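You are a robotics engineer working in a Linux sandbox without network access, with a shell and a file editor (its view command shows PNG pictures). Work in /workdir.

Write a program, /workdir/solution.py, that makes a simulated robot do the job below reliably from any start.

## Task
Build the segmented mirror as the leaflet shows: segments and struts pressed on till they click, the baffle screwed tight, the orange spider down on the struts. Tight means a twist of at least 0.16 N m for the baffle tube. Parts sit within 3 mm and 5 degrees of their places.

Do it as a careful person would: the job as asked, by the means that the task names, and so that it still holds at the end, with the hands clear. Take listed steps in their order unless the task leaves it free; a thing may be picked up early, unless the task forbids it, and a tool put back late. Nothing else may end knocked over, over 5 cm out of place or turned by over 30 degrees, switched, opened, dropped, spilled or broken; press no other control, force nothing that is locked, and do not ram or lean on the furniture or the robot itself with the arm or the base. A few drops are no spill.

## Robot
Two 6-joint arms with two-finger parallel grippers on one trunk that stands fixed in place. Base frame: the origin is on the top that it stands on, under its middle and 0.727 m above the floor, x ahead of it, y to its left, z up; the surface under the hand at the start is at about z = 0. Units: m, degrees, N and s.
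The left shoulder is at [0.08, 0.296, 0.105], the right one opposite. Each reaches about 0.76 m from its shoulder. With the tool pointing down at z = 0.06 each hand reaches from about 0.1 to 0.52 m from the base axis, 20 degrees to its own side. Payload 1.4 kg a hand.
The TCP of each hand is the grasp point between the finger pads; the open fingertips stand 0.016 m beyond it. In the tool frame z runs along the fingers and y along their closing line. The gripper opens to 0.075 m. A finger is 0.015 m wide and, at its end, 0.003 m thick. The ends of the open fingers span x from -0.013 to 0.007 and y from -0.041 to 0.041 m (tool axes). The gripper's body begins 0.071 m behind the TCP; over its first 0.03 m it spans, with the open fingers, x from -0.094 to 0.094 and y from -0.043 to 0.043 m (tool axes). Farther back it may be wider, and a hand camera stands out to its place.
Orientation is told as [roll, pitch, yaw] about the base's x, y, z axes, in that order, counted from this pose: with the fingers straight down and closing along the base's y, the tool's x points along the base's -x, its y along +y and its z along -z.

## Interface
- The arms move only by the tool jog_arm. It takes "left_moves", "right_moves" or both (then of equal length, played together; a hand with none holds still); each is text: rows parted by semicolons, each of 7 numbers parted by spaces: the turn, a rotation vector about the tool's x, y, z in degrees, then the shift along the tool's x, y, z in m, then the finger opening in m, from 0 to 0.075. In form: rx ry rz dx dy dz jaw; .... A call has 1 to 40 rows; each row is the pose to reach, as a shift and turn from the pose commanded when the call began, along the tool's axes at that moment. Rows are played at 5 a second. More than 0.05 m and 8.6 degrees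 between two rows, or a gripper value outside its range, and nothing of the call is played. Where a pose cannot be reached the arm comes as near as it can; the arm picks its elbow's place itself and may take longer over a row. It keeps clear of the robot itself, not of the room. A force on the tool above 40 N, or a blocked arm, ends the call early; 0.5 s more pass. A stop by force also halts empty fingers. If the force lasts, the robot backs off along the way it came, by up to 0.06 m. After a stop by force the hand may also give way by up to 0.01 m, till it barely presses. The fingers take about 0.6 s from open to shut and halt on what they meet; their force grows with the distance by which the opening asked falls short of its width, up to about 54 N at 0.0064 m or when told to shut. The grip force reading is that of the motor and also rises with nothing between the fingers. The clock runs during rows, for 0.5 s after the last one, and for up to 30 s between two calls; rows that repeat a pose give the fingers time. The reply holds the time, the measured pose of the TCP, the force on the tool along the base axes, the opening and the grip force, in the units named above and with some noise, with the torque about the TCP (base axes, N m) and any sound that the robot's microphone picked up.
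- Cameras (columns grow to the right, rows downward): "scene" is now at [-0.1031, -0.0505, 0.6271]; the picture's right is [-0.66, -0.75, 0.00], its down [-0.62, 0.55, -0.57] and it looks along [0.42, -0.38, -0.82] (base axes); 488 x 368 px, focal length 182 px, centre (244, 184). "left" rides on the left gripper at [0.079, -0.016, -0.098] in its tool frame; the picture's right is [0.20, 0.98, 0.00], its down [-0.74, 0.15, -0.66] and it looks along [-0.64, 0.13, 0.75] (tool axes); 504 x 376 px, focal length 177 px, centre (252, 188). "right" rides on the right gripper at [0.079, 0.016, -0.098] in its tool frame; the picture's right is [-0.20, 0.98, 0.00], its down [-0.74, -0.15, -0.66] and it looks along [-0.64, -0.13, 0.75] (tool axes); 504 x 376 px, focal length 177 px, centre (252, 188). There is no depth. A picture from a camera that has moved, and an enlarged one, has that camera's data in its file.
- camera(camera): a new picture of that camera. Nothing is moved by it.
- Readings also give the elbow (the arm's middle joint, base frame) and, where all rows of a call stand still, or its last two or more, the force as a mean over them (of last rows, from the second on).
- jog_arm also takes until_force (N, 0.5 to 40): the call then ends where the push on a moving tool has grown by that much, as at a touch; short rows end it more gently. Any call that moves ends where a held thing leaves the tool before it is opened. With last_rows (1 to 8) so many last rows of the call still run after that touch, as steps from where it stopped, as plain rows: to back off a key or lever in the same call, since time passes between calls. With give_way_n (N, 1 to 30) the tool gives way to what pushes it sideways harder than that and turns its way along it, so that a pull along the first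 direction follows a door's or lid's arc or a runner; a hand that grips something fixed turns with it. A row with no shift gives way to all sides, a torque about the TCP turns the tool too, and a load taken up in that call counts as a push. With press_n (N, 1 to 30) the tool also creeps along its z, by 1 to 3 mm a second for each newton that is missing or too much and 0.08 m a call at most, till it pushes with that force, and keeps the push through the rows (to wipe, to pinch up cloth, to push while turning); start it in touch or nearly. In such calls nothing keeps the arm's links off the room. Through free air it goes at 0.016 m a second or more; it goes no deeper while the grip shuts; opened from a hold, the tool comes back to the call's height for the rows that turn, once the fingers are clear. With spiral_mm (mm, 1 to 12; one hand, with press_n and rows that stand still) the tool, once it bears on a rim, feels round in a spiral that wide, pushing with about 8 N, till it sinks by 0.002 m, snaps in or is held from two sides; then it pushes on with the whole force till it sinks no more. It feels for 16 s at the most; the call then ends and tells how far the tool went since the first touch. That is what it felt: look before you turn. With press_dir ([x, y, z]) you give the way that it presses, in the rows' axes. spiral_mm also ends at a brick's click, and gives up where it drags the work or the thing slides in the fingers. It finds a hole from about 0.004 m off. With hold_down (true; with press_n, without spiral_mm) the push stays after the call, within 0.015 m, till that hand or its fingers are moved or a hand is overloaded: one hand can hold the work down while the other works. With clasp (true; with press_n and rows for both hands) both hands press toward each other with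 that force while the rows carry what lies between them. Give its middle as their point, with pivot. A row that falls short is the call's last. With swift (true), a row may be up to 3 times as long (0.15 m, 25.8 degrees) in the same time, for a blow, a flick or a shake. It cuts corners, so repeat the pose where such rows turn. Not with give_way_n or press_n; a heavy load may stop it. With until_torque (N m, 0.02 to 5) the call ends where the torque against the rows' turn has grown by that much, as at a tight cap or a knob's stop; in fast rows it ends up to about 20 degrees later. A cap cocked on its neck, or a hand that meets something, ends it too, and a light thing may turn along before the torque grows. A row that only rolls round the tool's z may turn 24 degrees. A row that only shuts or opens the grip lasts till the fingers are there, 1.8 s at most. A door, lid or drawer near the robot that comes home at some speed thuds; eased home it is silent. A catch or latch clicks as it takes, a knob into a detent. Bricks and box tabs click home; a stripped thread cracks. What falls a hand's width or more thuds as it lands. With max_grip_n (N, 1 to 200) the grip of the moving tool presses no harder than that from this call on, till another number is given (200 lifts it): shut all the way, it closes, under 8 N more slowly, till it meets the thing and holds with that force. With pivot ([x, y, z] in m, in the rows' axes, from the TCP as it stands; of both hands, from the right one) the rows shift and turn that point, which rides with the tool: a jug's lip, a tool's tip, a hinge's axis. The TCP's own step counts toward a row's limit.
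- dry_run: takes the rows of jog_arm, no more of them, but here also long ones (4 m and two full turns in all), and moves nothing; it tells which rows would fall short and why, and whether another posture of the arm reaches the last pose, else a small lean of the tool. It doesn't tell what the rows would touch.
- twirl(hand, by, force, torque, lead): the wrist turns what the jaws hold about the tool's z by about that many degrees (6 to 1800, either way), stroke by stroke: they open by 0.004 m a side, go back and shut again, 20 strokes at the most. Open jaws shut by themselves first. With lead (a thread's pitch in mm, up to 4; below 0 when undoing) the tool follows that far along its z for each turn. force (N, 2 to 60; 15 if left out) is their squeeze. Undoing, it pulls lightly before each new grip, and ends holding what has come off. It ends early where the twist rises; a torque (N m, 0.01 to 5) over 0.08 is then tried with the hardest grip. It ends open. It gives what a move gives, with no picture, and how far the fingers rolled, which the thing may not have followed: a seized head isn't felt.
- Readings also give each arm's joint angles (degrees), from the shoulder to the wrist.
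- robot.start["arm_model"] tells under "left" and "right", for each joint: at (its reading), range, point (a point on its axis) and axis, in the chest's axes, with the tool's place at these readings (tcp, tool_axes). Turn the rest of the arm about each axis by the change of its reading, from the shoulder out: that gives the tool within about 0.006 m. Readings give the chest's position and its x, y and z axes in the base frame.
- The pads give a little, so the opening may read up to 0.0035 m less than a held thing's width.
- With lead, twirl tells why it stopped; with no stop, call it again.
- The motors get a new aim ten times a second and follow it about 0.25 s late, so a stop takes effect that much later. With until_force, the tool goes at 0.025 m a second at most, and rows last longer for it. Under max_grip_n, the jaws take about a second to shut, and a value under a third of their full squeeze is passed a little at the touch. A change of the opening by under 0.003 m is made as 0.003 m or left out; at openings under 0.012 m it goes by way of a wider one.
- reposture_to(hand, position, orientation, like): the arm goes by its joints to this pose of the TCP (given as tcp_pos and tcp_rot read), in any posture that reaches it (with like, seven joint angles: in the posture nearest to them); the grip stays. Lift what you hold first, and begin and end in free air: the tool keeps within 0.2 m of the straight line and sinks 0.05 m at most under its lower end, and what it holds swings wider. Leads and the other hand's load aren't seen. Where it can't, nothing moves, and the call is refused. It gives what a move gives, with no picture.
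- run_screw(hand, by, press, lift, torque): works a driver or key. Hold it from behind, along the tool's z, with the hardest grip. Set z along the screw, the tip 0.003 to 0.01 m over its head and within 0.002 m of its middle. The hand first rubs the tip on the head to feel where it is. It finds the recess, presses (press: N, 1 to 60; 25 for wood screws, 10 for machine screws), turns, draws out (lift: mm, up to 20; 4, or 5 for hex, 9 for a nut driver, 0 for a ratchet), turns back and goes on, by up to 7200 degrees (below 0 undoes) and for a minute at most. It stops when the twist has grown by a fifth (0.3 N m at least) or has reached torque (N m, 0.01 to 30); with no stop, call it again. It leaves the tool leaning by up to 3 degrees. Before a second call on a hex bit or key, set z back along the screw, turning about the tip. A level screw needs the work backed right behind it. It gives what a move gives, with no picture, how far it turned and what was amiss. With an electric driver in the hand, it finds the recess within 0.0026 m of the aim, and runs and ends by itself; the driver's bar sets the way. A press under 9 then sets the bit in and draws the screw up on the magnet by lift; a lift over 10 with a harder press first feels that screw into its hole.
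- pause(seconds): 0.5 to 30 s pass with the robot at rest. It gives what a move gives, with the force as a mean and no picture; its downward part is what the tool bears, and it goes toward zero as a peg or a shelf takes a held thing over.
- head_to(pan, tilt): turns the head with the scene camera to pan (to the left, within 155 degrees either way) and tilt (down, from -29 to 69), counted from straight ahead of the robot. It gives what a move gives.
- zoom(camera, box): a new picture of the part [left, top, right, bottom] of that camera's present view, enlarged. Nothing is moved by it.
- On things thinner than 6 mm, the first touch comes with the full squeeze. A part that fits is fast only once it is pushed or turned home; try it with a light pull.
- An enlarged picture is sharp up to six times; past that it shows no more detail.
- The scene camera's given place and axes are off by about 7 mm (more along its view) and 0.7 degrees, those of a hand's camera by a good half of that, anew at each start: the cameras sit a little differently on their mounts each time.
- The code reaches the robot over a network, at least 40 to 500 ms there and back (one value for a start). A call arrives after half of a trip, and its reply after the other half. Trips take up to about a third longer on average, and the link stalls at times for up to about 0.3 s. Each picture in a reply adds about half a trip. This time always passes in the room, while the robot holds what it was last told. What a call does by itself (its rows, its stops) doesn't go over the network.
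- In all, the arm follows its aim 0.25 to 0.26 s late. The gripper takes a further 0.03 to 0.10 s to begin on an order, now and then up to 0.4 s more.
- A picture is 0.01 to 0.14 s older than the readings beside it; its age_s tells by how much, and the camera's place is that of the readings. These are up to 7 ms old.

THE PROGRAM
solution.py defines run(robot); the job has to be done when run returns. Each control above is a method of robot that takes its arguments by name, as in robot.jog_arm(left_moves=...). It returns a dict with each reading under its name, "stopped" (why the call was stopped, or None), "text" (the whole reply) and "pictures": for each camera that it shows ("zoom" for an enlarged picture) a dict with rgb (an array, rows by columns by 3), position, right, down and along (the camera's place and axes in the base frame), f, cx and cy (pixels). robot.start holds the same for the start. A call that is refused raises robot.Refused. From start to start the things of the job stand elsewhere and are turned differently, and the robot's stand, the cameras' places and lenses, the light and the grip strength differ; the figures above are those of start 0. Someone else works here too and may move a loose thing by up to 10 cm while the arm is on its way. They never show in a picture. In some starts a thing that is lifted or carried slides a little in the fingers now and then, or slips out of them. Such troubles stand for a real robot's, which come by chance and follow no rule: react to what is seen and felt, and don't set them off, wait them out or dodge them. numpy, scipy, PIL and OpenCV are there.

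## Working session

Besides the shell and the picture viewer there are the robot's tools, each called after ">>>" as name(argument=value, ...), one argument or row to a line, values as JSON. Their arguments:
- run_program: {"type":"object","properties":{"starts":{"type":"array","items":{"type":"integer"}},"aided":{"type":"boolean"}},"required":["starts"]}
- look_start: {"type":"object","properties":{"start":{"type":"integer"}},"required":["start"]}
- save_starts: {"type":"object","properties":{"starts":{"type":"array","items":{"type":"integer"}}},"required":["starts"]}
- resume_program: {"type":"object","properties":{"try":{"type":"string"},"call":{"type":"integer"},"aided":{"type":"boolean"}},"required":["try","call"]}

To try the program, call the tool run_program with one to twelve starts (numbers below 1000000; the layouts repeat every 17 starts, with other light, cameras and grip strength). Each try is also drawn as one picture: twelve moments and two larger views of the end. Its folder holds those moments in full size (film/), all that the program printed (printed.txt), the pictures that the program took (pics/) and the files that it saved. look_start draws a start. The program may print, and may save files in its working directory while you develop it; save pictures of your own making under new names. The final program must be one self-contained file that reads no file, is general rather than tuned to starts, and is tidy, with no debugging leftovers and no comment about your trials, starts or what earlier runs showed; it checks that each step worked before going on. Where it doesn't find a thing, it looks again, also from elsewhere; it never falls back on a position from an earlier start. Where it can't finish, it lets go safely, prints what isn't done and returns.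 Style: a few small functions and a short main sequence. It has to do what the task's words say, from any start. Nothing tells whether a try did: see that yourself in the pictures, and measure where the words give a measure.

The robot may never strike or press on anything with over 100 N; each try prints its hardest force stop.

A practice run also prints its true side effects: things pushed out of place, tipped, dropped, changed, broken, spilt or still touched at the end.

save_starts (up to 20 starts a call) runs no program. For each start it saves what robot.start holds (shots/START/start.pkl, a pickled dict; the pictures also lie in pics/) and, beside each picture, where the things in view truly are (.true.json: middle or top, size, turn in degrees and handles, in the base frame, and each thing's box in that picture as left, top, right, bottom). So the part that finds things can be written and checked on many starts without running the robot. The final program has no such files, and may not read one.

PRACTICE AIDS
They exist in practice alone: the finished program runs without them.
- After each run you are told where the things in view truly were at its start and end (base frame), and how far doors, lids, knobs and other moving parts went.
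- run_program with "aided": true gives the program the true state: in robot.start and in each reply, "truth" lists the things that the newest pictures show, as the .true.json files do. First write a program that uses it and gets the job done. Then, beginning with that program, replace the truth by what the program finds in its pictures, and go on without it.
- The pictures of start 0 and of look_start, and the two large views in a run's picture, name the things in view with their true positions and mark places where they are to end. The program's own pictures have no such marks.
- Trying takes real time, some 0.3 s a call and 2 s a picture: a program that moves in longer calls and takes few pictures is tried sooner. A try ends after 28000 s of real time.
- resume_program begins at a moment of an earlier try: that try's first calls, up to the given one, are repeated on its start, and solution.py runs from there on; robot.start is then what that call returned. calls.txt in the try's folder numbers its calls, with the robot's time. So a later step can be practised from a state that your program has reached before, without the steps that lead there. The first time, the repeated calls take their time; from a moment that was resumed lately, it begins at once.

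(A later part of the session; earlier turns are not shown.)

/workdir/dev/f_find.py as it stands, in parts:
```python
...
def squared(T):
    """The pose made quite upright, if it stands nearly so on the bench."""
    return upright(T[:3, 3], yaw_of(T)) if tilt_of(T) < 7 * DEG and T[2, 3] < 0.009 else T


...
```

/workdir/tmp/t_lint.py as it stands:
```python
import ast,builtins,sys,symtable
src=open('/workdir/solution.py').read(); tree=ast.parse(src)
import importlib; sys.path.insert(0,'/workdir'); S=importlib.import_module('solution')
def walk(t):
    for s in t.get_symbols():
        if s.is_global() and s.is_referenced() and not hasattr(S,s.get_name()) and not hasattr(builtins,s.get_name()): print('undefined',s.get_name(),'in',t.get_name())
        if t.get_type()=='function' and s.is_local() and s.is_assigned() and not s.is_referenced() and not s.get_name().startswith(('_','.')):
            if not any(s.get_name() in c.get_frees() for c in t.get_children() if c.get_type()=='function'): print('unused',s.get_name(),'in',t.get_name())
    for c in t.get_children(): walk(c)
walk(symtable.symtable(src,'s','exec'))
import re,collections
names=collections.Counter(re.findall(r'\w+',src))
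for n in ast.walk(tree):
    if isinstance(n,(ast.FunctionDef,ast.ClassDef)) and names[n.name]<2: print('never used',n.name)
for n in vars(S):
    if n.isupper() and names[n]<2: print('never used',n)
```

```bash
cd /workdir; sed -i 's/if tilt_of(T) < 7 \* DEG and T\[2, 3\] < 0.009/if tilt_of(T) < 10 * DEG and T[2, 3] < 0.009/' dev/f_find.py; for r in runs/02[3-9]_* runs/04[5-9]_* runs/05[23]_*; do [ -f $r/log.txt ] && awk -v r=$(basename $r) '/== checkpoint [0-9]/{k=$3} /SLID/{s=s" slid"k} /LOST/{s=s" LOST"k} /not where/{s=s" moved"k} END{if(s)print r, s}' $r/log.txt; done | tr '\n' ';' | fold -w 200; echo; ls -d runs/02[3-9]_* runs/04[5-79]_* runs/05[23]_* | wc -l; cat tmp/e_drop.py
```

```text
023_start11  slid2;023_start12  slid2;023_start13  moved0;023_start9  LOST0;025_start1  slid2 moved3 slid3 slid3;025_start15  slid5;025_start3  slid5;026_start12  slid2 slid4;026_start14  moved0 LOST1
0;027_start24  moved3 slid5 slid10;027_start29  slid2 LOST3 slid4 slid10;027_start33  slid3 moved5;027_start38  slid4 slid10 slid10;027_start5  slid10 slid10;045_start107  slid10;045_start108  slid0 s
lid1 slid2 slid4 slid8;045_start110  LOST0 slid0 slid4 slid4 slid6;045_start111  slid3;046_start114  slid4;046_start115  moved0;046_start116  slid10;046_start118  slid4 slid5;047_start119  slid6;047_s
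tart124  slid2 LOST3;049_start134  slid5;049_start135  LOST5 slid10;049_start136  slid4;049_start137  LOST1 slid2 LOST2 slid5 slid5 slid5 LOST5;049_start138  moved0 slid2 slid4 LOST5 slid5;052_start14
1  moved5;052_start142  slid0 moved3 slid4;052_start143  moved2 slid2 slid5;052_start154  moved1;052_start190  slid0 slid1 LOST4 LOST4 LOST5 LOST5 slid5 slid10;053_start141  slid0 LOST2 slid8;053_star
t144  slid3 slid4;053_start146  slid1 slid5;053_start147  slid8;053_start148  slid1 slid4 slid10;
67
def drop(b,part,seat,where,tilt=0):
    pick(b,part,b.plate@seat); arm=b.arm
    if where is None: P=raised(free_spot(b),0.035)
    else:
        rad=bearing(b.loose[-1].pose[:3,3]-b.plate[:3,3])+where[1]*DEG if b.loose else 0
        Ps=np.array([upright(b.plate[:3,3]*(1,1,0)+polar(where[0],rad+d*DEG,where[2]),a*DEG) for d in (0,30,-30) for a in range(0,360,20)])
        q,ok=arm.reaches(Ps@inv(b.held.pose)); P=Ps[(abs(q[:,5])+abs(q[:,4]-np.pi/2)+10*~ok+0.01*np.arange(len(q))).argmin()]
    carry(b,P)
    if tilt: arm.shift(arm.tool@pose(turn=(0,tilt*DEG,0)))
    print('#### drop',part.name,fmt(arm.tool@b.held.pose))
    arm.grip(0.07); n=len(b.loose); recover(b)
    print('#### truth',[(t['centre'],t['yaw'],t['tilt']) for t in SEEKS[-1][3] if part.name.split()[-1] in t['name']])
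    if len(b.loose)>n: print('#### found',fmt(inv(b.skew)@b.loose[-1].pose@pose(UP*part.length/2)),b.loose[-1].kind.name)
def run(robot):
    global VERB; VERB=False
    robot=ROBOT[0]=Counting(robot); b=resume(robot,*RESUME)
    try:
        for k,where,tilt in CASES:
            part,seat=STEPS[k]
            if where=='no': mount(b,part,seat); continue
            others=[t for t in b.loose if t.kind is part]
            drop(b,part,seat,where,tilt); checkpoint(b,f'd{k}')
            hidden=[t for t in others if t in b.loose and not t.views]
            for t in hidden: t.kind=copy.copy(part)
            try: mount(b,part,seat)
            finally:
                for t in hidden: t.kind=part
            checkpoint(b,k+1)
    except Trouble as t: print('FAILED',t)
    finally: save()
```

```bash
cd /workdir && ls && ls dev && wc -l dev/*.py && cat dev/final.sh dev/mk.sh
```

```text
dev
dev_bak1
dev_bak2
dev_bak3
pics
runs
shots
solution.py
start0
tmp
a_geom.py
b_parts.py
ba.py
build.py
c_vision.py
cal0.py
d_arm.py
dbg.py
e_plan.py
emu.py
exp_base.py
f_find.py
final.sh
fingerba.py
g_job.py
geo.py
h_run.py
kin.py
mk.sh
tr.py
vis0.py
z_log.py
   146 dev/a_geom.py
   130 dev/b_parts.py
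    73 dev/ba.py
     5 dev/build.py
   207 dev/c_vision.py
    26 dev/cal0.py
   248 dev/d_arm.py
    17 dev/dbg.py
    64 dev/e_plan.py
    10 dev/emu.py
    46 dev/exp_base.py
   322 dev/f_find.py
    69 dev/fingerba.py
   453 dev/g_job.py
    40 dev/geo.py
    19 dev/h_run.py
    33 dev/kin.py
     8 dev/tr.py
    30 dev/vis0.py
    82 dev/z_log.py
  2028 total
cd /workdir && FINAL=1 python3 dev/build.py dev/a_geom.py dev/b_parts.py dev/c_vision.py dev/d_arm.py dev/e_plan.py dev/f_find.py dev/g_job.py dev/h_run.py && python3 -c "import solution" && wc solution.py
cd /workdir && python3 dev/build.py dev/a_geom.py dev/b_parts.py dev/c_vision.py dev/d_arm.py dev/e_plan.py dev/f_find.py dev/g_job.py dev/z_log.py ${1:-tmp/e.py} && python3 -c "import solution"
```

```bash
cd /workdir && sh dev/final.sh && python3 tmp/t_lint.py; awk 'length>120' solution.py | wc -l; sed -n 1,420p solution.py
```

```text
 1561  9530 75760 solution.py
undefined a in top
undefined x in top
undefined cup in top
undefined y in top
undefined z in top
undefined solid in top
undefined socket in top
undefined ball in top
undefined at in top
undefined peg in top
unused hop in between
unused angles in lathe
unused thick in finger_level
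unused pieces in hand_solids
unused marks in follow
unused cube in solids
unused joints in clearance
unused hop in route
unused yaws in search
unused rises in sight_backplate
unused axis in sight_backplate
unused guesses in hints
unused shifts in hints
unused tip in holds
unused attitudes in free_spot
1
"""Builds the segmented mirror with the arm that stands nearest to its backplate.

Every part is found in pictures by fitting its outline, is measured again in the fingers,
and is then set on its place as the hand camera sees it. Lengths are in metres.
"""
import copy
import itertools
import re
from dataclasses import dataclass

import cv2
import numpy as np
from scipy import ndimage
from scipy.optimize import least_squares
from scipy.spatial import ConvexHull
from scipy.spatial.transform import Rotation

DEG = np.pi / 180
UP = np.array([0.0, 0.0, 1.0])
inv = np.linalg.inv
norm = np.linalg.norm


# ---------------------------------------------------------------- poses

def pose(shift=(0, 0, 0), turn=(0, 0, 0)):
    """A 4x4 pose from a shift and a rotation vector."""
    T = np.eye(4)
    T[:3, :3] = cv2.Rodrigues(np.array(turn, float))[0]
    T[:3, 3] = shift
    return T


def upright(place, yaw=0.0):
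    return pose(place, (0, 0, yaw))


def turned(T, *degrees):
    """A pose turned about its own z by each of these angles."""
    return [T @ upright((0, 0, 0), angle * DEG) for angle in degrees]


def grid(reach, step):
    """Level shifts that fill a square."""
    marks = np.arange(-reach, reach + 1e-9, step)
    return np.array(list(itertools.product(marks, marks, [0])))


def raised(T, height):
    return pose((0, 0, height)) @ T


def backed(tool, distance):
    return tool @ pose(-UP * distance)


def between(A, B, count):
    """Evenly spaced poses that lead from A to B."""
    hop = inv(A) @ B
    return [A @ pose(share * hop[:3, 3], share * turn_of(hop)) for share in np.arange(1, count + 1) / count]


def steps_apart(A, B, length, angle):
    """How far two poses are apart, in steps of this length or of this angle in degrees."""
    hop = inv(A) @ B
    return np.maximum(norm(hop[..., :3, 3], axis=-1) / length, norm(turn_of(hop), axis=-1) / (angle * DEG))


def turn_of(T):
    return Rotation.from_matrix(T[..., :3, :3]).as_rotvec()


def yaw_of(T):
    return np.arctan2(T[1, 0], T[0, 0])


def tilt_of(T):
    return np.arccos(np.clip(T[2, 2], -1, 1))


def bearing(v):
    return np.arctan2(v[1], v[0])


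def polar(radius, angle, z=0.0):
    return np.array([radius * np.cos(angle), radius * np.sin(angle), z])


def apply(T, points):
    return np.asarray(points) @ T[:3, :3].T + T[:3, 3]


def apart(A, B):
    """The level distance between two poses."""
    return norm(A[:2, 3] - B[:2, 3])


# ---------------------------------------------------------------- shapes

class Solid:
    """A convex piece of a thing. Its colour tells how its outline shows; None only hides."""

    def __init__(self, corners, colour=None):
        self.corners, self.colour = np.array(corners, float), colour
        self.planes = np.unique(ConvexHull(self.corners).equations.round(7), axis=0)
        self.middle = self.corners.mean(0)
        self.radius = norm(self.corners - self.middle, axis=1).max()

    def gap(self, points):
        """How far points lie outside, at the least."""
        return (points @ self.planes[:, :3].T + self.planes[:, 3]).max(-1)

    def depth(self, origin, rays):
        """How far along each ray the solid begins; infinite where it is missed."""
        slope = rays @ self.planes[:, :3].T
        reach = -(self.planes[:, :3] @ origin + self.planes[:, 3]) / (slope + 1e-12)
        enter = np.where(slope < 0, reach, 0).max(1)
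        return np.where(enter < np.where(slope >= 0, reach, np.inf).min(1), enter, np.inf)


def lathe(profile, colour=None, at=(0, 0, 0), sides=24, phase=0.0):
    """A solid round a vertical axis, from (radius, height) pairs."""
    angles = phase + np.arange(sides) * 2 * np.pi / sides
    return Solid([polar(r, a, z) + at for r, z in profile for a in angles], colour)


def rod(radius, bottom, top, colour=None, **more):
    return lathe([(radius, bottom), (radius, top)], colour, **more)


def block(xs, ys, zs, colour=None, yaw=0.0):
    return Solid(apply(upright((0, 0, 0), yaw), list(itertools.product(xs, ys, zs))), colour)


def box_round(T, solids, margin):
    """The corners of a box round a thing."""
    corners = np.vstack([solid.corners for solid in solids])
    return apply(T, list(itertools.product(*zip(corners.min(0) - margin, corners.max(0) + margin))))


def placed(T, solids):
    return [Solid(apply(T, solid.corners), solid.colour) for solid in solids]


def row_of_balls(a, b, radius, count):
    return [(*p, radius) for p in np.linspace(a, b, count)]


# ---------------------------------------------------------------- the kit

# The backplate's x axis points to the socket that is nearest to the leaflet.
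PLATE_TOP = 0.029
PEGS = [upright(polar(0.052, a * DEG, 0.003), a * DEG) for a in range(-90, 270, 60)]
SOCKETS = [upright(polar(0.090, a * DEG, 0.001)) for a in (0, 120, 240)]
PLATE = [rod(0.1049, -0.0089, -0.0011, "white", sides=48), rod(0.011, 0, 0.012)]
for spot in (peg[:3, 3] * (1, 1, 0) for peg in PEGS):
    PLATE += [rod(0.01495, -0.0003, 0.003, "dark", at=spot), rod(0.008, 0, 0.011, at=spot, sides=6)]
for spot in (socket[:3, 3] * (1, 1, 0) for socket in SOCKETS):
    PLATE += [rod(0.010, 0, 0.0178, at=spot), rod(0.0062, 0.0179, 0.018, "dark", at=spot)]

HEXAGON = [lathe([(0.0283, 0), (0.02872, 0.0004), (0.02872, 0.0157), (0.0284, 0.016)], "gold", sides=6, phase=30 * DEG)]
TUBE = [lathe([(0.017, 0), (0.0174, 0.032), (0.0174, 0.055), (0.0164, 0.056)], "dark")]
STICK = [rod(0.0058, 0, 0.018), rod(0.0058, 0.018, 0.108, "dark"), rod(0.0058, 0.108, 0.1145, "white"),
         rod(0.0033, 0.1145, 0.128, sides=12)]
STAR = [lathe([(0.016, 0), (0.016, 0.025), (0.0142, 0.027)], "orange")]
for arm_angle in (0, 120 * DEG, 240 * DEG):
    STAR += [block((0.012, 0.083), (-0.0019, 0.0019), (0, 0.0085), "orange", arm_angle),
             rod(0.0091, 0, 0.0082, "orange", at=polar(0.09, arm_angle))]

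CUPS = [pose((x, 0, 0.005)) for x in (-0.05, 0, 0.05)]
RACK = [block((-0.084, 0.084), (-0.0235, 0.0235), (0, 0.005), "blue")]
RACK += [rod(0.0119, 0, 0.024, "blue", at=cup[:3, 3]) for cup in CUPS]


def printed(across, up, colour):
    """A patch of the leaflet's face, from its edges along and up the face."""
    face = pose((0, -0.0965, 0), (63 * DEG, 0, 0))
    layers = (0, 0.001) if colour == "card" else (0.001, 0.002)
    return Solid(apply(face, list(itertools.product(across, up, layers))), colour)


TENT = [Solid([(x, y, z) for x in (-0.21, 0.21) for y, z in ((-0.0965, 0), (0.0965, 0), (0.039, 0.266))])]
PAGE = [printed((-0.21, 0.21), (0, 0.297), "card"), printed((-0.197, 0.088), (0.272, 0.291), "dark")]
PAGE += [printed((x - 0.026, x + 0.026), (y - 0.016, y + 0.016), "gold") for x, y in (
    (-0.038, 0.208), (0.050, 0.200), (0.149, 0.189), (-0.151, 0.042), (-0.048, 0.042), (0.052, 0.056))]
PAGE += [printed((0.125, 0.177), (0.032, 0.084), "gold")]


@dataclass(eq=False)
class Kind:
    """A kind of thing, with what it takes to find it."""
    name: str
    solids: list
    turns: int          # how many of its turns about its upright axis look alike
    colour: str         # from afar it is a patch of this colour,
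    height: float       # at this height
    size: float         # and of about this radius
    yaw_step: float     # in degrees, when it is searched for
    rivals: list        # turns or shifts of it that look nearly alike


@dataclass(eq=False)
class Grip:
    """A way to hold a part, in the part's axes, with angles in degrees."""
    tip: np.ndarray     # where the fingertips go
    width: float
    headings: tuple     # of the hand, to be repeated in each turn of the part that looks alike
    tilts: tuple        # of the hand, the best first
    depth: float = 0.0  # how far the fingertips reach past their point


@dataclass(eq=False)
class Part(Kind):
    """A kind of part, with what it takes to grip it and to put it on."""
    balls: list
    length: float
    leans: tuple        # in degrees, how it may lie after a fall
    rests: tuple        # and how it may lean when it is set down, the best first
    grips: list         # the first one puts it on; the others only bring it to a better spot
    standoff: float     # how far back from a grip the hand is well clear of it
    lead: float         # how far above its place it first meets what it goes on
    mark: tuple = ()    # tells its ends apart: points on fine detail, plain points, and their least contrast


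def circles(radii, heights):
    return [polar(r, a * DEG, z) for r in radii for z in heights for a in range(0, 360, 7)]


def end_for_end(length):
    return pose(UP * length, (np.pi, 0, 0))


ROUND = 24
STEEPEST = 66   # with a hand that leans more, a part can only be laid on its side
BACKPLATE = Kind("backplate", PLATE, 3, "white", PLATE_TOP, 0.08, 5, [upright((0, 0, 0), 60 * DEG)])
FULL_RACK = Kind("strut rack", RACK + [solid for cup in CUPS for solid in placed(cup, STICK)],
                 2, "dark", 0.03, 0.04, 6, [pose((x, 0, 0)) for x in (-0.05, 0.05)])
SEGMENT = Part("mirror segment", HEXAGON, 6, "gold", 0.012, 0.025, 15, [],
               balls=[(*polar(0.02, a * DEG, 0.008), 0.01) for a in range(30, 390, 60)],
               length=0.016, leans=(0, 20, 40, 90), rests=(0, 20, 98, 180), standoff=0.065, lead=0.008,
               grips=[Grip(UP * 0.0055, 0.05, (30,), (10, 0, 20, 28, -10)),
                      Grip(UP * 0.0055, 0.05, (30,), (-20, -30, 37, -40, 45)),
                      Grip(polar(0.011, 30 * DEG, 0.0055), 0.05, (30, 210), (60, -55, 52, -48, -42, -37, -32, -27, -20)),
                      Grip(UP * 0.0105, 0.05, (30,), (-130, 140, 170, 180, -165))],
               mark=(circles((0.006, 0.0075, 0.009), [0.001]), circles((0.014, 0.017, 0.02), [0.001]), 5))
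BAFFLE = Part("baffle tube", TUBE, ROUND, "dark", 0.03, 0.02, 360, [],
              balls=row_of_balls((0, 0, 0.015), (0, 0, 0.04), 0.02, 3),
              length=0.056, leans=(0, 90), rests=(0, 90, 180), standoff=0.045, lead=0.012,
              grips=[Grip(UP * 0.036, 0.035, (0,), (0, 10)),
                     Grip(UP * 0.036, 0.035, (0,), (20, -20, 35, -35, 45)),
                     Grip(UP * 0.036, 0.035, (0,), (55, 60, 90, -90), 0.006),
                     Grip(UP * 0.02, 0.035, (0,), (135, -135), 0.004)],
              mark=(circles([0.0162], (0.038, 0.043, 0.048)), circles([0.0162], (0.008, 0.013, 0.018)), 1.5))
STRUT = Part("strut", STICK, ROUND, "dark", 0.006, 0.01, 360, [end_for_end(0.128)],
             balls=row_of_balls((0, 0, 0.006), (0, 0, 0.122), 0.007, 12),
             length=0.128, leans=(0, 60, 75, 90, 105, 120), rests=(0, 90), standoff=0.085, lead=0.018,
             grips=[Grip(UP * 0.07, 0.012, (0,), (20, 30, 10, 35, 40, 0, 55)),
                    Grip(UP * 0.07, 0.012, (0,), (-20, 65, 90, -90), 0.002),
                    Grip(UP * 0.095, 0.012, (0,), (60, 90, -90, -68), 0.002),
                    Grip(UP * 0.035, 0.012, (0,), (120, 90, -90, -112), 0.002)],
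             mark=(circles([0.0055], (0.006, 0.009)), circles([0.0065], (0.12, 0.123)), 1.2))
SPIDER = Part("spider", STAR, 3, "orange", 0.02, 0.02, 4, [],
              balls=[ball for socket in SOCKETS
                     for ball in row_of_balls(UP * 0.008, socket[:3, 3] + UP * 0.004, 0.01, 7)],
              length=0.027, leans=(0, 20), rests=(0, 20, 40), standoff=0.05, lead=0.014,
              grips=[Grip(UP * 0.013, 0.032, range(0, 120, 15), (20, 10, 30, 40, 0)),
                     Grip(UP * 0.013, 0.032, range(0, 120, 15), (-20,)),
                     Grip(polar(0.09, 0, -0.0005), 0.018, range(130, 231, 10), (30, 38, 45))])


# The work place: the wall in the backplate's axes, the robot's mast in its own.
WALL = [block((0.42, 0.6), (-1, 1), (-0.1, 1))]
MAST = [rod(0.055, 0, 0.04), Solid([polar(0.048, a) + at for a in range(7) for at in ((0, 0, 0), (-0.12, 0, 0.5))])]
ARM_FOOT = [rod(0.038, 0, 0.09)]
SHOULDER = [lathe([(0.045, 0.045), (0.07, 0.08), (0.074, 0.14), (0.04, 0.175)], sides=12)]


# ---------------------------------------------------------------- fitting shapes to pictures

class View:
    """A picture with its camera's pose, and the bodies (pose, solids) that may hide things."""

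    def __init__(self, picture, camera, bodies=()):
        self.rgb = np.asarray(picture["rgb"], np.float32)
        self.f, self.centre = picture["f"], np.array([picture["cx"], picture["cy"]]) - 0.5
        self.camera, self.bodies = camera, list(bodies)
        red, green, blue = self.channels = cv2.split(cv2.GaussianBlur(self.rgb, (0, 0), 0.7))
        self.cues = {"dark": -np.maximum(np.maximum(red, green), blue) / 128,
                     "white": red / 128, "blue": -red / 128,
                     "gold": 0.5 * np.tanh(4 * (red - blue) / (red + blue + 60)),
                     "glare": np.maximum(np.minimum(red, green) - 225, 0) / 50,
                     "orange": 3 * (red - np.maximum(green, blue)) / (red + green + 60)}
        self.cues["card"] = self.cues["gold"]

    def unhidden(self):
        bare = copy.copy(self)
        bare.bodies = []
        return bare

    def pixels(self, points):
        local = (np.asarray(points) - self.camera[:3, 3]) @ self.camera[:3, :3]
        return self.f * local[..., :2] / np.maximum(local[..., 2:], 1e-3) + self.centre

    def depth(self, points):
        return (points - self.camera[:3, 3]) @ self.camera[:3, 2]

    def rays(self, pixels):
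        flat = (pixels - self.centre) / self.f
        return np.c_[flat, np.ones(len(flat))] @ self.camera[:3, :3].T

    def inside(self, pixels, margin=0):
        size = np.array(self.rgb.shape[1::-1]) - 1
        return ((pixels >= margin) & (pixels <= size - margin)).all(-1)

    def first_hit(self, pixels, bodies):
        """For each pixel the nearest solid of these bodies (or None), and its depth."""
        rays = self.rays(pixels)
        hit, depth = np.full(len(rays), None), np.full(len(rays), np.inf)
        for T, solids in bodies:
            origin, local = apply(inv(T), self.camera[:3, 3]), rays @ T[:3, :3]
            for solid in solids:
                d = solid.depth(origin, local)
                hit[d < depth], depth = solid, np.minimum(depth, d)
        return hit, depth


def told_camera(picture):
    T = np.eye(4)
    axes = np.array([picture["right"], picture["down"], picture["along"]]).T
    T[:3, :3], T[:3, 3] = Rotation.from_matrix(axes).as_matrix(), picture["position"]
    return T


def photograph(robot, camera, whole, points=None):
    """A new picture, enlarged as far as these points stay in it. whole is the camera's full view."""
    size = np.array(whole.rgb.shape[1::-1])
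    pixels = np.clip([(0, 0), size] if points is None else whole.pixels(points), 0, size)
    half = size / 2 * max((np.ptp(pixels, axis=0) / size).max(), 1 / 6)
    if half[0] > 0.42 * size[0]:
        return robot.camera(camera=camera)["pictures"][camera]
    middle = np.clip((pixels.min(0) + pixels.max(0)) / 2, half, size - half)
    box = [int(round(edge)) for edge in (*(middle - half), *(middle + half))]
    return robot.zoom(camera=camera, box=box)["pictures"]["zoom"]


def silhouette(view, T, solid, spacing):
    """Evenly spaced points of a solid's outline, with their outward directions in the picture."""
    world = apply(T, solid.corners)
    if view.depth(world).min() < 0.005:
        return np.zeros((0, 3)), np.zeros((0, 2))
    flat = view.pixels(world)
    loop = cv2.convexHull(flat.astype(np.float32), returnPoints=False)[:, 0]
    loop = np.r_[loop, loop[0]]
    sides = np.diff(flat[loop], axis=0)
    run = np.r_[0, np.cumsum(norm(sides, axis=1) + 1e-9)]
    marks = np.linspace(0, run[-1], int(np.clip(run[-1] / spacing, 12, 200)), endpoint=False)
    side = np.searchsorted(run, marks, "right") - 1
    share = ((marks - run[side]) / np.diff(run)[side])[:, None]
    points = solid.corners[loop[side]] * (1 - share) + solid.corners[loop[side + 1]] * share
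    return points, sides[side][:, ::-1] * (1, -1) / np.diff(run)[side, None]


def outline(view, T, solids, spacing=3, margin=2.0):
    """The part of a thing's outline that should show: points, outward directions, colours."""
    pieces = [(s, *silhouette(view, T, s, spacing)) for s in solids if s.colour]
    owner = np.concatenate([np.full(len(p), s) for s, p, _ in pieces])
    points, out = np.vstack([p[1] for p in pieces]), np.vstack([p[2] for p in pieces])
    world = apply(T, points)
    keep = view.inside(view.pixels(world), 3)
    owner, points, out, world = owner[keep], points[keep], out[keep], world[keep]
    pixels, bodies = view.pixels(world), [(T, solids), *view.bodies]
    within, _ = view.first_hit(pixels - out * min(margin, 1.0), bodies)
    beyond, depth = view.first_hit(pixels + out * margin, bodies)
    colour = np.array([s.colour for s in owner], object)
    behind = np.array([s.colour if s else "" for s in beyond], object)
    keep = (within == owner) & (depth > view.depth(world) - 0.006) & (behind != colour)
    return points[keep], out[keep], colour[keep]


def sample(image, pixels):
    return ndimage.map_coordinates(image, [pixels[..., 1], pixels[..., 0]], order=1, mode="nearest")


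def drops(view, colours, inner, outer):
    """How much more of its colour each outline point has at its inner pixels than at its outer ones."""
    drop = np.zeros(inner.shape[:-1])
    for colour in set(colours):
        own = colours == colour
        across = lambda cue: sample(view.cues[cue], inner[own]) - sample(view.cues[cue], outer[own])
        drop[own] = across(colour) + (np.maximum(across("glare"), 0) if colour == "gold" else 0)
    return drop


def edges(view, pixels, out, colours, reach):
    """How far out from each pixel its colour ends, and whether such an edge is there."""
    steps = np.arange(-reach - 2.5, reach + 2.6, 0.5)
    across = pixels[:, None] + steps[:, None] * out[:, None]
    drop, steps = drops(view, colours, across[:, :-4], across[:, 4:]), steps[2:-2]
    rows = np.arange(len(drop))[:, None]
    best = (drop * (1 - 0.4 * (steps / (reach + 0.5)) ** 2))[:, 3:-3].argmax(1)[:, None] + 3
    found = (drop[rows, best] > np.maximum(drop[rows, best + (-1, 1)] - 0.01, 0.06)).all(1)
    rgb = np.stack([sample(channel, across) for channel in view.channels], -1)
    change = norm(rgb[:, :-4] - rgb[:, 4:], axis=2)
    best += change[rows, best + np.arange(-2, 3)].argmax(1)[:, None] - 2
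    a, b, c = change[rows, best + (-1, 0, 1)].T
    return steps[best[:, 0]] + 0.5 * np.clip(0.5 * (c - a) / np.maximum(2 * b - a - c, 1e-6), -0.5, 0.5), found


@dataclass
class Fit:
    pose: np.ndarray
    share: float    # of the outline that should show, the part that lies on an edge
    count: float    # outline points that lie on an edge


def strength(found):
    return found.share * max(found.count, 0)


def fit(views, guess, solids, spread, reach=0.004):
```

```bash
cd /workdir && awk 'length>120 {print FILENAME": "FNR": "$0}' solution.py; sed -n 420,800p solution.py
```

```text
solution.py: 243:                       Grip(polar(0.011, 30 * DEG, 0.0055), 0.05, (30, 210), (60, -55, 52, -48, -42, -37, -32, -27, -20)),
def fit(views, guess, solids, spread, reach=0.004):
    """Move a thing from a guess until its outline lies on the edges in the views.

    spread tells how far it may be off, in its own axes: three shifts, then three turns.
    """
    x, spread = np.zeros(6), np.array(spread, float)
    moved = lambda y: guess @ pose(y[:3] * spread[:3], y[3:] * spread[3:])
    for narrowing in (1, 0.7, 0.45, 0.25, 0.1, 0):
        slopes, gaps, scales, expected = [], [], [], 0
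        for view in views:
            T = moved(x)
            span = max(2.0, narrowing * reach * view.f / norm(T[:3, 3] - view.camera[:3, 3]))
            points, out, colours = outline(view, T, solids)
            pixels = view.pixels(apply(T, points))
            gap, found = edges(view, pixels, out, colours, span)
            nudged = [view.pixels(apply(moved(x + 0.01 * e), points)) for e in np.eye(6)]
            slopes.append(((np.array(nudged) - pixels) * out).sum(2).T[found] / 0.01)
            gaps.append(gap[found])
            scales.append(np.full(found.sum(), span / 2))
            expected += len(points)
        slope, gap, scale = np.vstack(slopes), np.concatenate(gaps), np.concatenate(scales)
        step = np.zeros(6)
        for _ in range(6):
            weight = 1.5 / (1 + ((gap - slope @ step) / scale) ** 2)
            step = np.linalg.solve(slope.T * weight @ slope + np.eye(6), slope.T * weight @ gap - x)
        x += step
    count = int((abs(gap - slope @ step) < 1.2).sum())
    return Fit(moved(x), count / max(expected, 1), count)


def votes(view, T, solids, shifts, band):
    """For each shift of a thing, how many points of its outline part its colour from another; and of how many."""
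    band = max(1.5, band * view.f / norm(T[:3, 3] - view.camera[:3, 3]))
    points, out, colours = outline(view, T, solids, spacing=max(3, band))
    pixels = view.pixels(apply(T, points)[:, None] + shifts)
    drop = drops(view, colours, pixels - band * out[:, None], pixels + band * out[:, None])
    return (np.tanh(drop / 0.3) * view.inside(pixels)).sum(0), len(points)


def slide(views, guesses, solids, shifts, band=0.003):
    """The guess, with one of the shifts, at which a thing's colours match best."""
    best = Fit(guesses[0], 0, 0)
    for T in guesses:
        count, expected = map(sum, zip(*(votes(view, T, solids, shifts, band) for view in views)))
        match = Fit(pose(shifts[count.argmax()]) @ T, count.max() / max(expected, 1), count.max())
        best = max(best, match, key=strength)
    return best


def spots(view, colour, height, size, centre, radius):
    """Places round a centre where a patch of this colour and size stands out, the plainest first."""
    pitch = 0.004
    axis = np.arange(-radius, radius, pitch)
    plane = np.stack(np.broadcast_arrays(centre[0] + axis[:, None], centre[1] + axis, height), -1)
    pixels = view.pixels(plane)
    top = sample(view.cues[colour], pixels)
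    contrast = ndimage.gaussian_filter(top, 0.5 * size / pitch) - ndimage.gaussian_filter(top, size / pitch)
    peaks = (contrast == ndimage.maximum_filter(contrast, int(2 * size / pitch))) & (contrast > 0.02)
    peaks &= view.inside(pixels) & (np.hypot(axis[:, None], axis) < radius)
    places = plane[peaks][np.argsort(-contrast[peaks])]
    in_front = view.first_hit(view.pixels(places), view.bodies)[1]
    return places[in_front > view.depth(places)] * (1, 1, 0)


# ---------------------------------------------------------------- the arm

OPEN = 0.075
LINK_RADIUS = 0.045
JOINTS = [0, 1, 3, 4, 5, 6]
POINTING_DOWN = pose(turn=(0, np.pi, 0))


class Trouble(Exception):
    """A step did not work out."""


def finger_level(height, jaw, side):
    """The corners of a finger's cross-section at a height above its tip."""
    thick = np.interp(height, [0, 0.027, 0.076], [0.0029, 0.007, 0.0259])
    return [(x, side * (jaw / 2 + y), 0.014 - height)
            for x in (0.0055 + 0.031 * height, -0.0068 - 0.86 * height)
            for y in (0.043 * height - 0.0002, thick)]


def hand_solids(jaw, colour=None):
    pieces = [(0, 0.027, colour), (0.027, 0.055, colour), (0.055, 0.082, None)]
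    fingers = [Solid(finger_level(a, jaw, side) + finger_level(b, jaw, side), c)
               for side in (1, -1) for a, b, c in pieces]
    return fingers + [block((-0.094, 0.012), (-0.055, 0.055), (-0.17, -0.06))]


def hand_balls(jaw, camera):
    """Balls (x, y, z, radius) that fill the hand, in the tool's axes."""
    balls = row_of_balls((-0.044, 0, -0.11), (-0.044, 0, -0.17), 0.033, 3)
    balls += row_of_balls((-0.02, camera[1], -0.11), camera + (0, 0, -0.008), 0.009, 7)
    balls += [(*(camera + (0.005, 0, -0.006)), 0.019)]
    for y in (-0.036, -0.012, 0.012, 0.036):
        balls += row_of_balls((-0.078, y, -0.082), (-0.004, y, -0.082), 0.018, 5)
    for side, height in itertools.product((1, -1), (0.002, 0.01, 0.019, 0.03, 0.043, 0.057, 0.072)):
        corners = np.array(finger_level(height, jaw, side))
        radius = abs(corners[1, 1] - corners[0, 1]) / 2 + 0.0005
        front, back = corners[:2].mean(0) - (radius / 2, 0, 0), corners[2:].mean(0) + (radius, 0, 0)
        balls += row_of_balls(front, back, radius, 3 + int(height / 0.015))
    return np.array(balls)


class Chain:
    """The kinematics of one arm, for many postures at once."""

    def __init__(self, start, side):
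        model, chest = start["arm_model"][side], np.array(start["chest position"])
        self.rest, self.limits = np.radians(model["at"])[JOINTS], np.radians(model["range"])[JOINTS]
        self.points, axes = np.array(model["point"])[JOINTS] + chest, np.array(model["axis"])[JOINTS]
        self.axes = axes / norm(axes, axis=1)[:, None]
        self.home = pose(model["tcp"] + chest, Rotation.from_matrix(model["tool_axes"]).inv().as_rotvec())
        self.base = self.points[0] * (1, 1, 0)

    def frames(self, q):
        """The tool's poses, and the joints' points and axes."""
        q = np.atleast_2d(q)
        R, shift, points, axes = np.tile(np.eye(3), (len(q), 1, 1)), np.zeros((len(q), 3)), [], []
        for point, axis, angle in zip(self.points, self.axes, (q - self.rest).T[:, :, None, None]):
            points.append(R @ point + shift)
            axes.append(R @ axis)
            K = np.cross(np.eye(3), axis)
            R = R @ (np.eye(3) + np.sin(angle) * K + (1 - np.cos(angle)) * K @ K)
            shift = points[-1] - R @ point
        T = np.tile(np.eye(4), (len(q), 1, 1))
        T[:, :3, :3], T[:, :3, 3] = R, shift
        return T @ self.home, np.stack(points, 1), np.stack(axes, 1)

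    def solve(self, goals, seed=None):
        """Postures for the poses, and whether each pose is reached."""
        goals = np.reshape(goals, (-1, 4, 4))
        q = np.tile(np.radians([0, 15, 100, 45, 90, 0]) if seed is None else seed, (len(goals), 1))
        if seed is None:
            wrist = goals[:, :3] @ (-0.044, 0, -0.17, 1) - self.base
            way = np.arctan2(wrist[:, 1], wrist[:, 0]) - bearing(self.points[3] - self.base)
            q[:, 0] = self.rest[0] + way * self.axes[0, 2]
        for _ in range(30):
            T, points, axes = self.frames(q)
            miss = np.c_[goals[:, :3, 3] - T[:, :3, 3], 0.1 * turn_of(goals @ inv(T))]
            if abs(miss).max() < 1e-6:
                break
            slope = np.concatenate([np.cross(axes, T[:, None, :3, 3] - points), 0.1 * axes], 2)
            step = np.linalg.solve(slope @ slope.swapaxes(1, 2) + 1e-5 * np.eye(6), slope @ miss[..., None])
            q = q + step[..., 0] / np.maximum(1, abs(step).max(1) / 0.5)
        return q, norm(miss, axis=1) < 2e-4

    def burden(self, q):
        """The torque of the arm's own weight on each joint."""
        _, points, axes = self.frames(q)
        load = np.zeros(points.shape[:2])
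        hand = points[:, 5] - 0.03 * axes[:, 5] * self.axes[5, 2]
        for joint, mass, centre in ((1, 1.4, points[:, 1:3].mean(1)), (2, 1.0, points[:, 2:4].mean(1)),
                                    (3, 0.5, points[:, 4]), (5, 0.9, hand)):
            moment = np.cross(centre[:, None] - points[:, :joint + 1], -9.8 * mass * UP)
            load[:, :joint + 1] += (moment * axes[:, :joint + 1]).sum(2)
        return load


class Arm:
    """One arm, moved by where its tool truly is: its readings are put right by what it has seen."""

    def __init__(self, robot, side):
        self.robot, self.side, self.chain = robot, side, Chain(robot.start, side)
        self.error, self.sightings, self.heard = np.zeros(18), [], []
        self.q, self.jaw = self.chain.rest, OPEN
        self.note(robot.start)
        self.aim = self.read
        self.lens = robot.start["pictures"][side]
        self.told_mount = self.mount = inv(self.read) @ told_camera(self.lens)

    def note(self, reply):
        self.reply = reply
        turn = Rotation.from_euler("xyz", reply[self.side + "_tcp_rot"], degrees=True).as_rotvec()
        self.read = pose(reply[self.side + "_tcp_pos"], turn) @ POINTING_DOWN
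        self.width = reply[self.side + "_gripper_width"]
        self.force, self.twist = np.array(reply[self.side + "_contact_force"]), reply[self.side + "_ft_torque"][2]
        self.take_posture(self.read, np.radians(reply[self.side + "_joint angles"])[JOINTS])
        self.heard += re.findall(r"heard: (.*)", reply["text"])
        return reply

    def take_posture(self, read, seed):
        self.read_q = self.chain.solve(read, seed)[0][0]
        self.q = self.read_q + self.offsets(self.read_q)[0]
        self.tool = self.chain.frames(self.q)[0][0]

    def offsets(self, q, error=None):
        """How far the joints truly stand from their readings."""
        error = self.error if error is None else error
        return error[:6] + error[6:12] * self.chain.burden(q)

    def motor_angles(self, q):
        return q - self.offsets(q - self.offsets(q))

    def reaches(self, goals, seed=None):
        """Postures for the poses, and whether each lies well within the joints' ranges."""
        q, ok = self.chain.solve(goals, seed)
        room = abs(self.motor_angles(q) - self.chain.limits.mean(1)) - np.ptp(self.chain.limits, axis=1) / 2
        return q, ok & (room.max(1) < -2 * DEG) & (q[:, 2] > 28 * DEG) & (q[:, 2] < 157 * DEG)

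    def calibrate(self, plate):
        """Fit the joints' errors and the backplate's pose to all sightings of the backplate."""
        q, seen = (np.array(column) for column in zip(*self.sightings))
        doubt = np.r_[np.array([0.7, 1.5, 1.5, 3, 3, 3, 0.1, 0.15, 0.2, 0.5, 0.5, 0.1]) * DEG,
                      [0.001] * 3, [0.4 * DEG] * 3]

        def misfit(x):
            error = x[:18] * doubt
            cameras = self.chain.frames(q + self.offsets(q, error))[0] @ pose(error[12:15], error[15:]) @ self.mount
            miss = inv(moved(x)) @ cameras @ seen
            return np.r_[miss[:, :3, 3].ravel() / 0.0007, turn_of(miss).ravel() / (0.25 * DEG), x[:18]]

        moved = lambda x: upright(np.r_[plate[:2, 3] + 0.01 * x[18:20], PLATE_TOP], yaw_of(plate) + 0.01 * x[20])
        x = least_squares(misfit, np.r_[self.error / doubt, 0, 0, 0], loss="soft_l1", f_scale=3, max_nfev=12).x
        self.error = x[:18] * doubt
        self.take_posture(self.read, self.read_q)
        return moved(x)

    def tool_at(self, read_q):
        return self.chain.frames(read_q + self.offsets(read_q))[0][0]

    def camera(self, read_q=None):
        tool = self.tool if read_q is None else self.tool_at(read_q)
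        return tool @ pose(self.error[12:15], self.error[15:]) @ self.mount

    def find_fingers(self):
        """Learn where the hand camera truly sits from the outline of the open fingers."""
        fingers = hand_solids(self.width, "dark")
        view = self.look(apply(self.tool, [(x, y, 0) for x in (-0.025, 0.025) for y in (-0.06, 0.06)]))
        view.camera, view.bodies = self.mount, []
        rough = max((slide([view], [pose(UP * z)], fingers, grid(0.012, 0.0015), 0.001)
                     for z in np.arange(-0.012, 0.013, 0.003)), key=lambda match: match.share)
        seen = fit([view], rough.pose, fingers, [0.004] * 3 + [1e-5] * 3, 0.002)
        if seen.share > 0.4:
            self.mount = inv(seen.pose) @ self.mount

    def send(self, aims, **options):
        """Play commanded poses as rows; tell whether they were played to the end."""
        aims = [*between(self.aim, aims[0], 1 + int(steps_apart(self.aim, aims[0], 0.04, 8))), *aims[1:]]
        for first in range(0, len(aims), 40):
            part = aims[first:first + 40]
            rows = [np.r_[turn_of(T) / DEG, T[:3, 3], self.jaw] for T in inv(self.aim) @ part]
            text = ";".join(" ".join(f"{value:.5f}" for value in row) for row in rows)
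            try:
                reply = self.note(self.robot.jog_arm(**{self.side + "_moves": text}, **options))
            except self.robot.Refused as refusal:
                raise Trouble("a move was refused") from refusal
            short = bool(reply["stopped"]) or "out of reach" in reply["text"]
            self.aim = self.read if short or "press_n" in options else part[-1]
            if short:
                return False
        return True

    def follow(self, postures, pace=1.0, **options):
        """Go through the postures, gently at the ends and where the elbow is nearly straight."""
        line = np.vstack([np.linspace(a, b, 25) for a, b in zip([self.q, *postures], postures)])
        T = self.chain.frames(line)[0]
        effort = np.maximum(steps_apart(T[:-1], T[1:], 0.03, 6), abs(np.diff(14 / np.maximum(line[:, 2], 20 * DEG))))
        run = np.r_[0, np.cumsum(effort / pace + 1e-9)]
        count = int(run[-1]) + 3
        speeds = np.minimum(np.minimum(np.arange(count) + 1, np.arange(count, 0, -1)), 3)
        marks = np.cumsum(np.r_[speeds, 0]) / speeds.sum() * run[-1]
        q = np.array([np.interp(marks, run, joint) for joint in line.T]).T
        arrived = self.send(self.chain.frames(self.motor_angles(q))[0], **options)
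        if steps_apart(self.aim, self.read, 0.006, 2) > 1:
            self.aim = self.read
        return arrived

    def shift(self, goal, **options):
        """Go straight to a pose."""
        return self.follow(self.chain.solve(between(self.tool, goal, 6), self.q)[0], 0.5, **options)

    def settle(self, goal, point=(0, 0, 0), within=0.0005):
        """Work off the joints' friction until a point that rides with the tool is where it should be."""
        for _ in range(8):
            miss = inv(self.tool) @ goal
            shift, turn = apply(miss, point) - point, turn_of(miss)
            blocked = norm(self.force) > 22 or steps_apart(self.aim, self.read, 0.012, 4) > 1
            if norm(shift) < within and norm(turn) < 0.5 * DEG or blocked:
                break
            turn = turn * (norm(turn) > 0.35 * DEG)
            step = pose(point + shift, turn) @ pose(np.negative(point))
            self.send([self.aim @ step] * 2)

    def grip(self, jaw, force=200):
        self.jaw = jaw
        return self.send([self.aim] * 3, max_grip_n=force)

    def solids(self):
        """The whole arm, roughly, in the base's axes."""
        joints = self.chain.frames(self.q)[1][0, 1:]
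        cube = 0.04 * np.array(list(itertools.product((-1, 1), repeat=3)))
        links = [Solid(np.vstack([a + cube, b + cube])) for a, b in zip(joints, joints[1:])]
        return links + placed(self.tool, hand_solids(self.jaw) + [block((0, 0.1), (-0.035, 0.035), (-0.125, -0.085))])

    def look(self, points=None, bodies=()):
        """A picture from the hand camera, enlarged round these points if any are given."""
        picture = photograph(self.robot, self.side, View(self.lens, self.camera()), points)
        self.take_posture(told_camera(picture) @ inv(self.told_mount), self.read_q)
        return View(picture, self.camera(), [(self.tool, hand_solids(self.width)), *bodies])


def grasp_pose(tip, heading, tilt=0.0):
    """The tool's pose with the middle of its fingertips at a point, leaning out along a heading."""
    return upright(tip, heading) @ pose(turn=(0, -tilt, 0)) @ POINTING_DOWN @ pose((0.0006, 0, -0.014))


# ---------------------------------------------------------------- keeping clear

def room_round(poses, balls, bodies, links=None):
    """For each pose, the least room between the bodies and balls (x, y, z, radius) that ride with it."""
    centres, radii = balls[:, :3] @ poses[:, :3, :3].swapaxes(1, 2) + poses[:, None, :3, 3], balls[:, 3]
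    if links is not None:
        centres, radii = np.concatenate([centres, links], 1), np.r_[radii, [LINK_RADIUS] * links.shape[1]]
    radii = np.broadcast_to(radii, centres.shape[:2])
    room = np.full(radii.shape, 0.05)
    for place, solids in bodies:
        local = apply(inv(place), centres)
        for solid in solids:
            near = ((local - solid.middle) ** 2).sum(2) < (solid.radius + radii + 0.05) ** 2
            room[near] = np.minimum(room[near], solid.gap(local[near]) - radii[near])
    return room.min(1)


def clearance(arm, postures, balls, bodies):
    """For each posture, the least room between the bodies and the arm with these balls at its tool."""
    tools, joints, _ = arm.chain.frames(postures)
    links = [np.linspace(joints[:, k], joints[:, k + 1], count, axis=1) for k, count in ((1, 6), (2, 6), (3, 2))]
    return room_round(tools, balls, bodies, np.concatenate(links, 1)[:, 3:])


def ways(arm, goal):
    """Ways to a posture, the shortest first: straight, or with the arm drawn in or up as it swings."""
    drawn = [grasp_pose(arm.chain.base + polar(r, 0, z), 0, tilt * DEG)
             for r in (0.11, 0.16, 0.22, 0.28, 0.35, 0.42, 0.5) for z in (0.06, 0.09, 0.12, 0.15, 0.19, 0.24, 0.3)
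             for tilt in (0, 20, 40, 60)]
    folds, ok = arm.reaches(drawn)
    options = [[goal]]
    for fold in folds[ok]:
        first, last = (np.r_[q[0], fold[1:5], q[5]] for q in (arm.q, goal))
        options += [[(first + last) / 2, goal], [first, goal], [last, goal], [first, last, goal]]
    length = lambda way: norm(np.diff([arm.q, *way], axis=0) * (1, 1, 1, 0.6, 0.6, 0.3), axis=1).sum()
    return sorted(options, key=length)


def route(arm, goal, balls, bodies, margin=0.025):
    """A way to a posture that keeps a margin from the bodies, or as much of it as its ends do."""
    ends = clearance(arm, [arm.q, goal], balls, bodies) - 0.002
    options = ways(arm, goal)
    for wanted in (margin, margin / 3):
        for way in options:
            for hop in (12 * DEG, 2 * DEG):
                line = np.vstack([np.linspace(a, b, 2 + int(abs(b - a).max() / hop))
                                  for a, b in zip([arm.q, *way], way)])
                gone = np.array([abs(line - end).max(1) for end in (arm.q, goal)])
                needed = np.minimum((ends[:, None] + 0.02 * gone).min(0), wanted)
                if (clearance(arm, line, balls, bodies) < needed).any():
                    break
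            else:
                return way
    raise Trouble("no clear way for the arm")


def draw_in(arm):
    """Lift the hand and draw it straight back toward its shoulder."""
    radius = norm(arm.tool[:2, 3] - arm.chain.base[:2])
    folds = arm.reaches([grasp_pose(arm.chain.base + (r, 0, 0.165), 0, 15 * DEG) for r in (radius - 0.015, 0.17)])[0]
    arm.follow([np.r_[arm.q[0], fold[1:5], arm.q[5] * share] for fold, share in zip(folds, (1, 0))])


# ---------------------------------------------------------------- finding things

def pinpoint(view, guess, kind, depth, solids=None):
    """Fit a thing that stands upright, starting from a rough guess whose height is good to a depth."""
    solids, twist = solids or kind.solids, 8 * (kind.turns != ROUND)
    T = slide([view], turned(guess, *range(-twist, twist + 1, 2)), solids, grid(0.02, 0.0025)).pose
    T = fit([view], T, solids, (0.01, 0.01, depth, 0.005, 0.005, 0.1), 0.005).pose
    return fit([view], T, solids, (0.003, 0.003, depth / 2, 0.005, 0.005, 0.05), 0.002)
```

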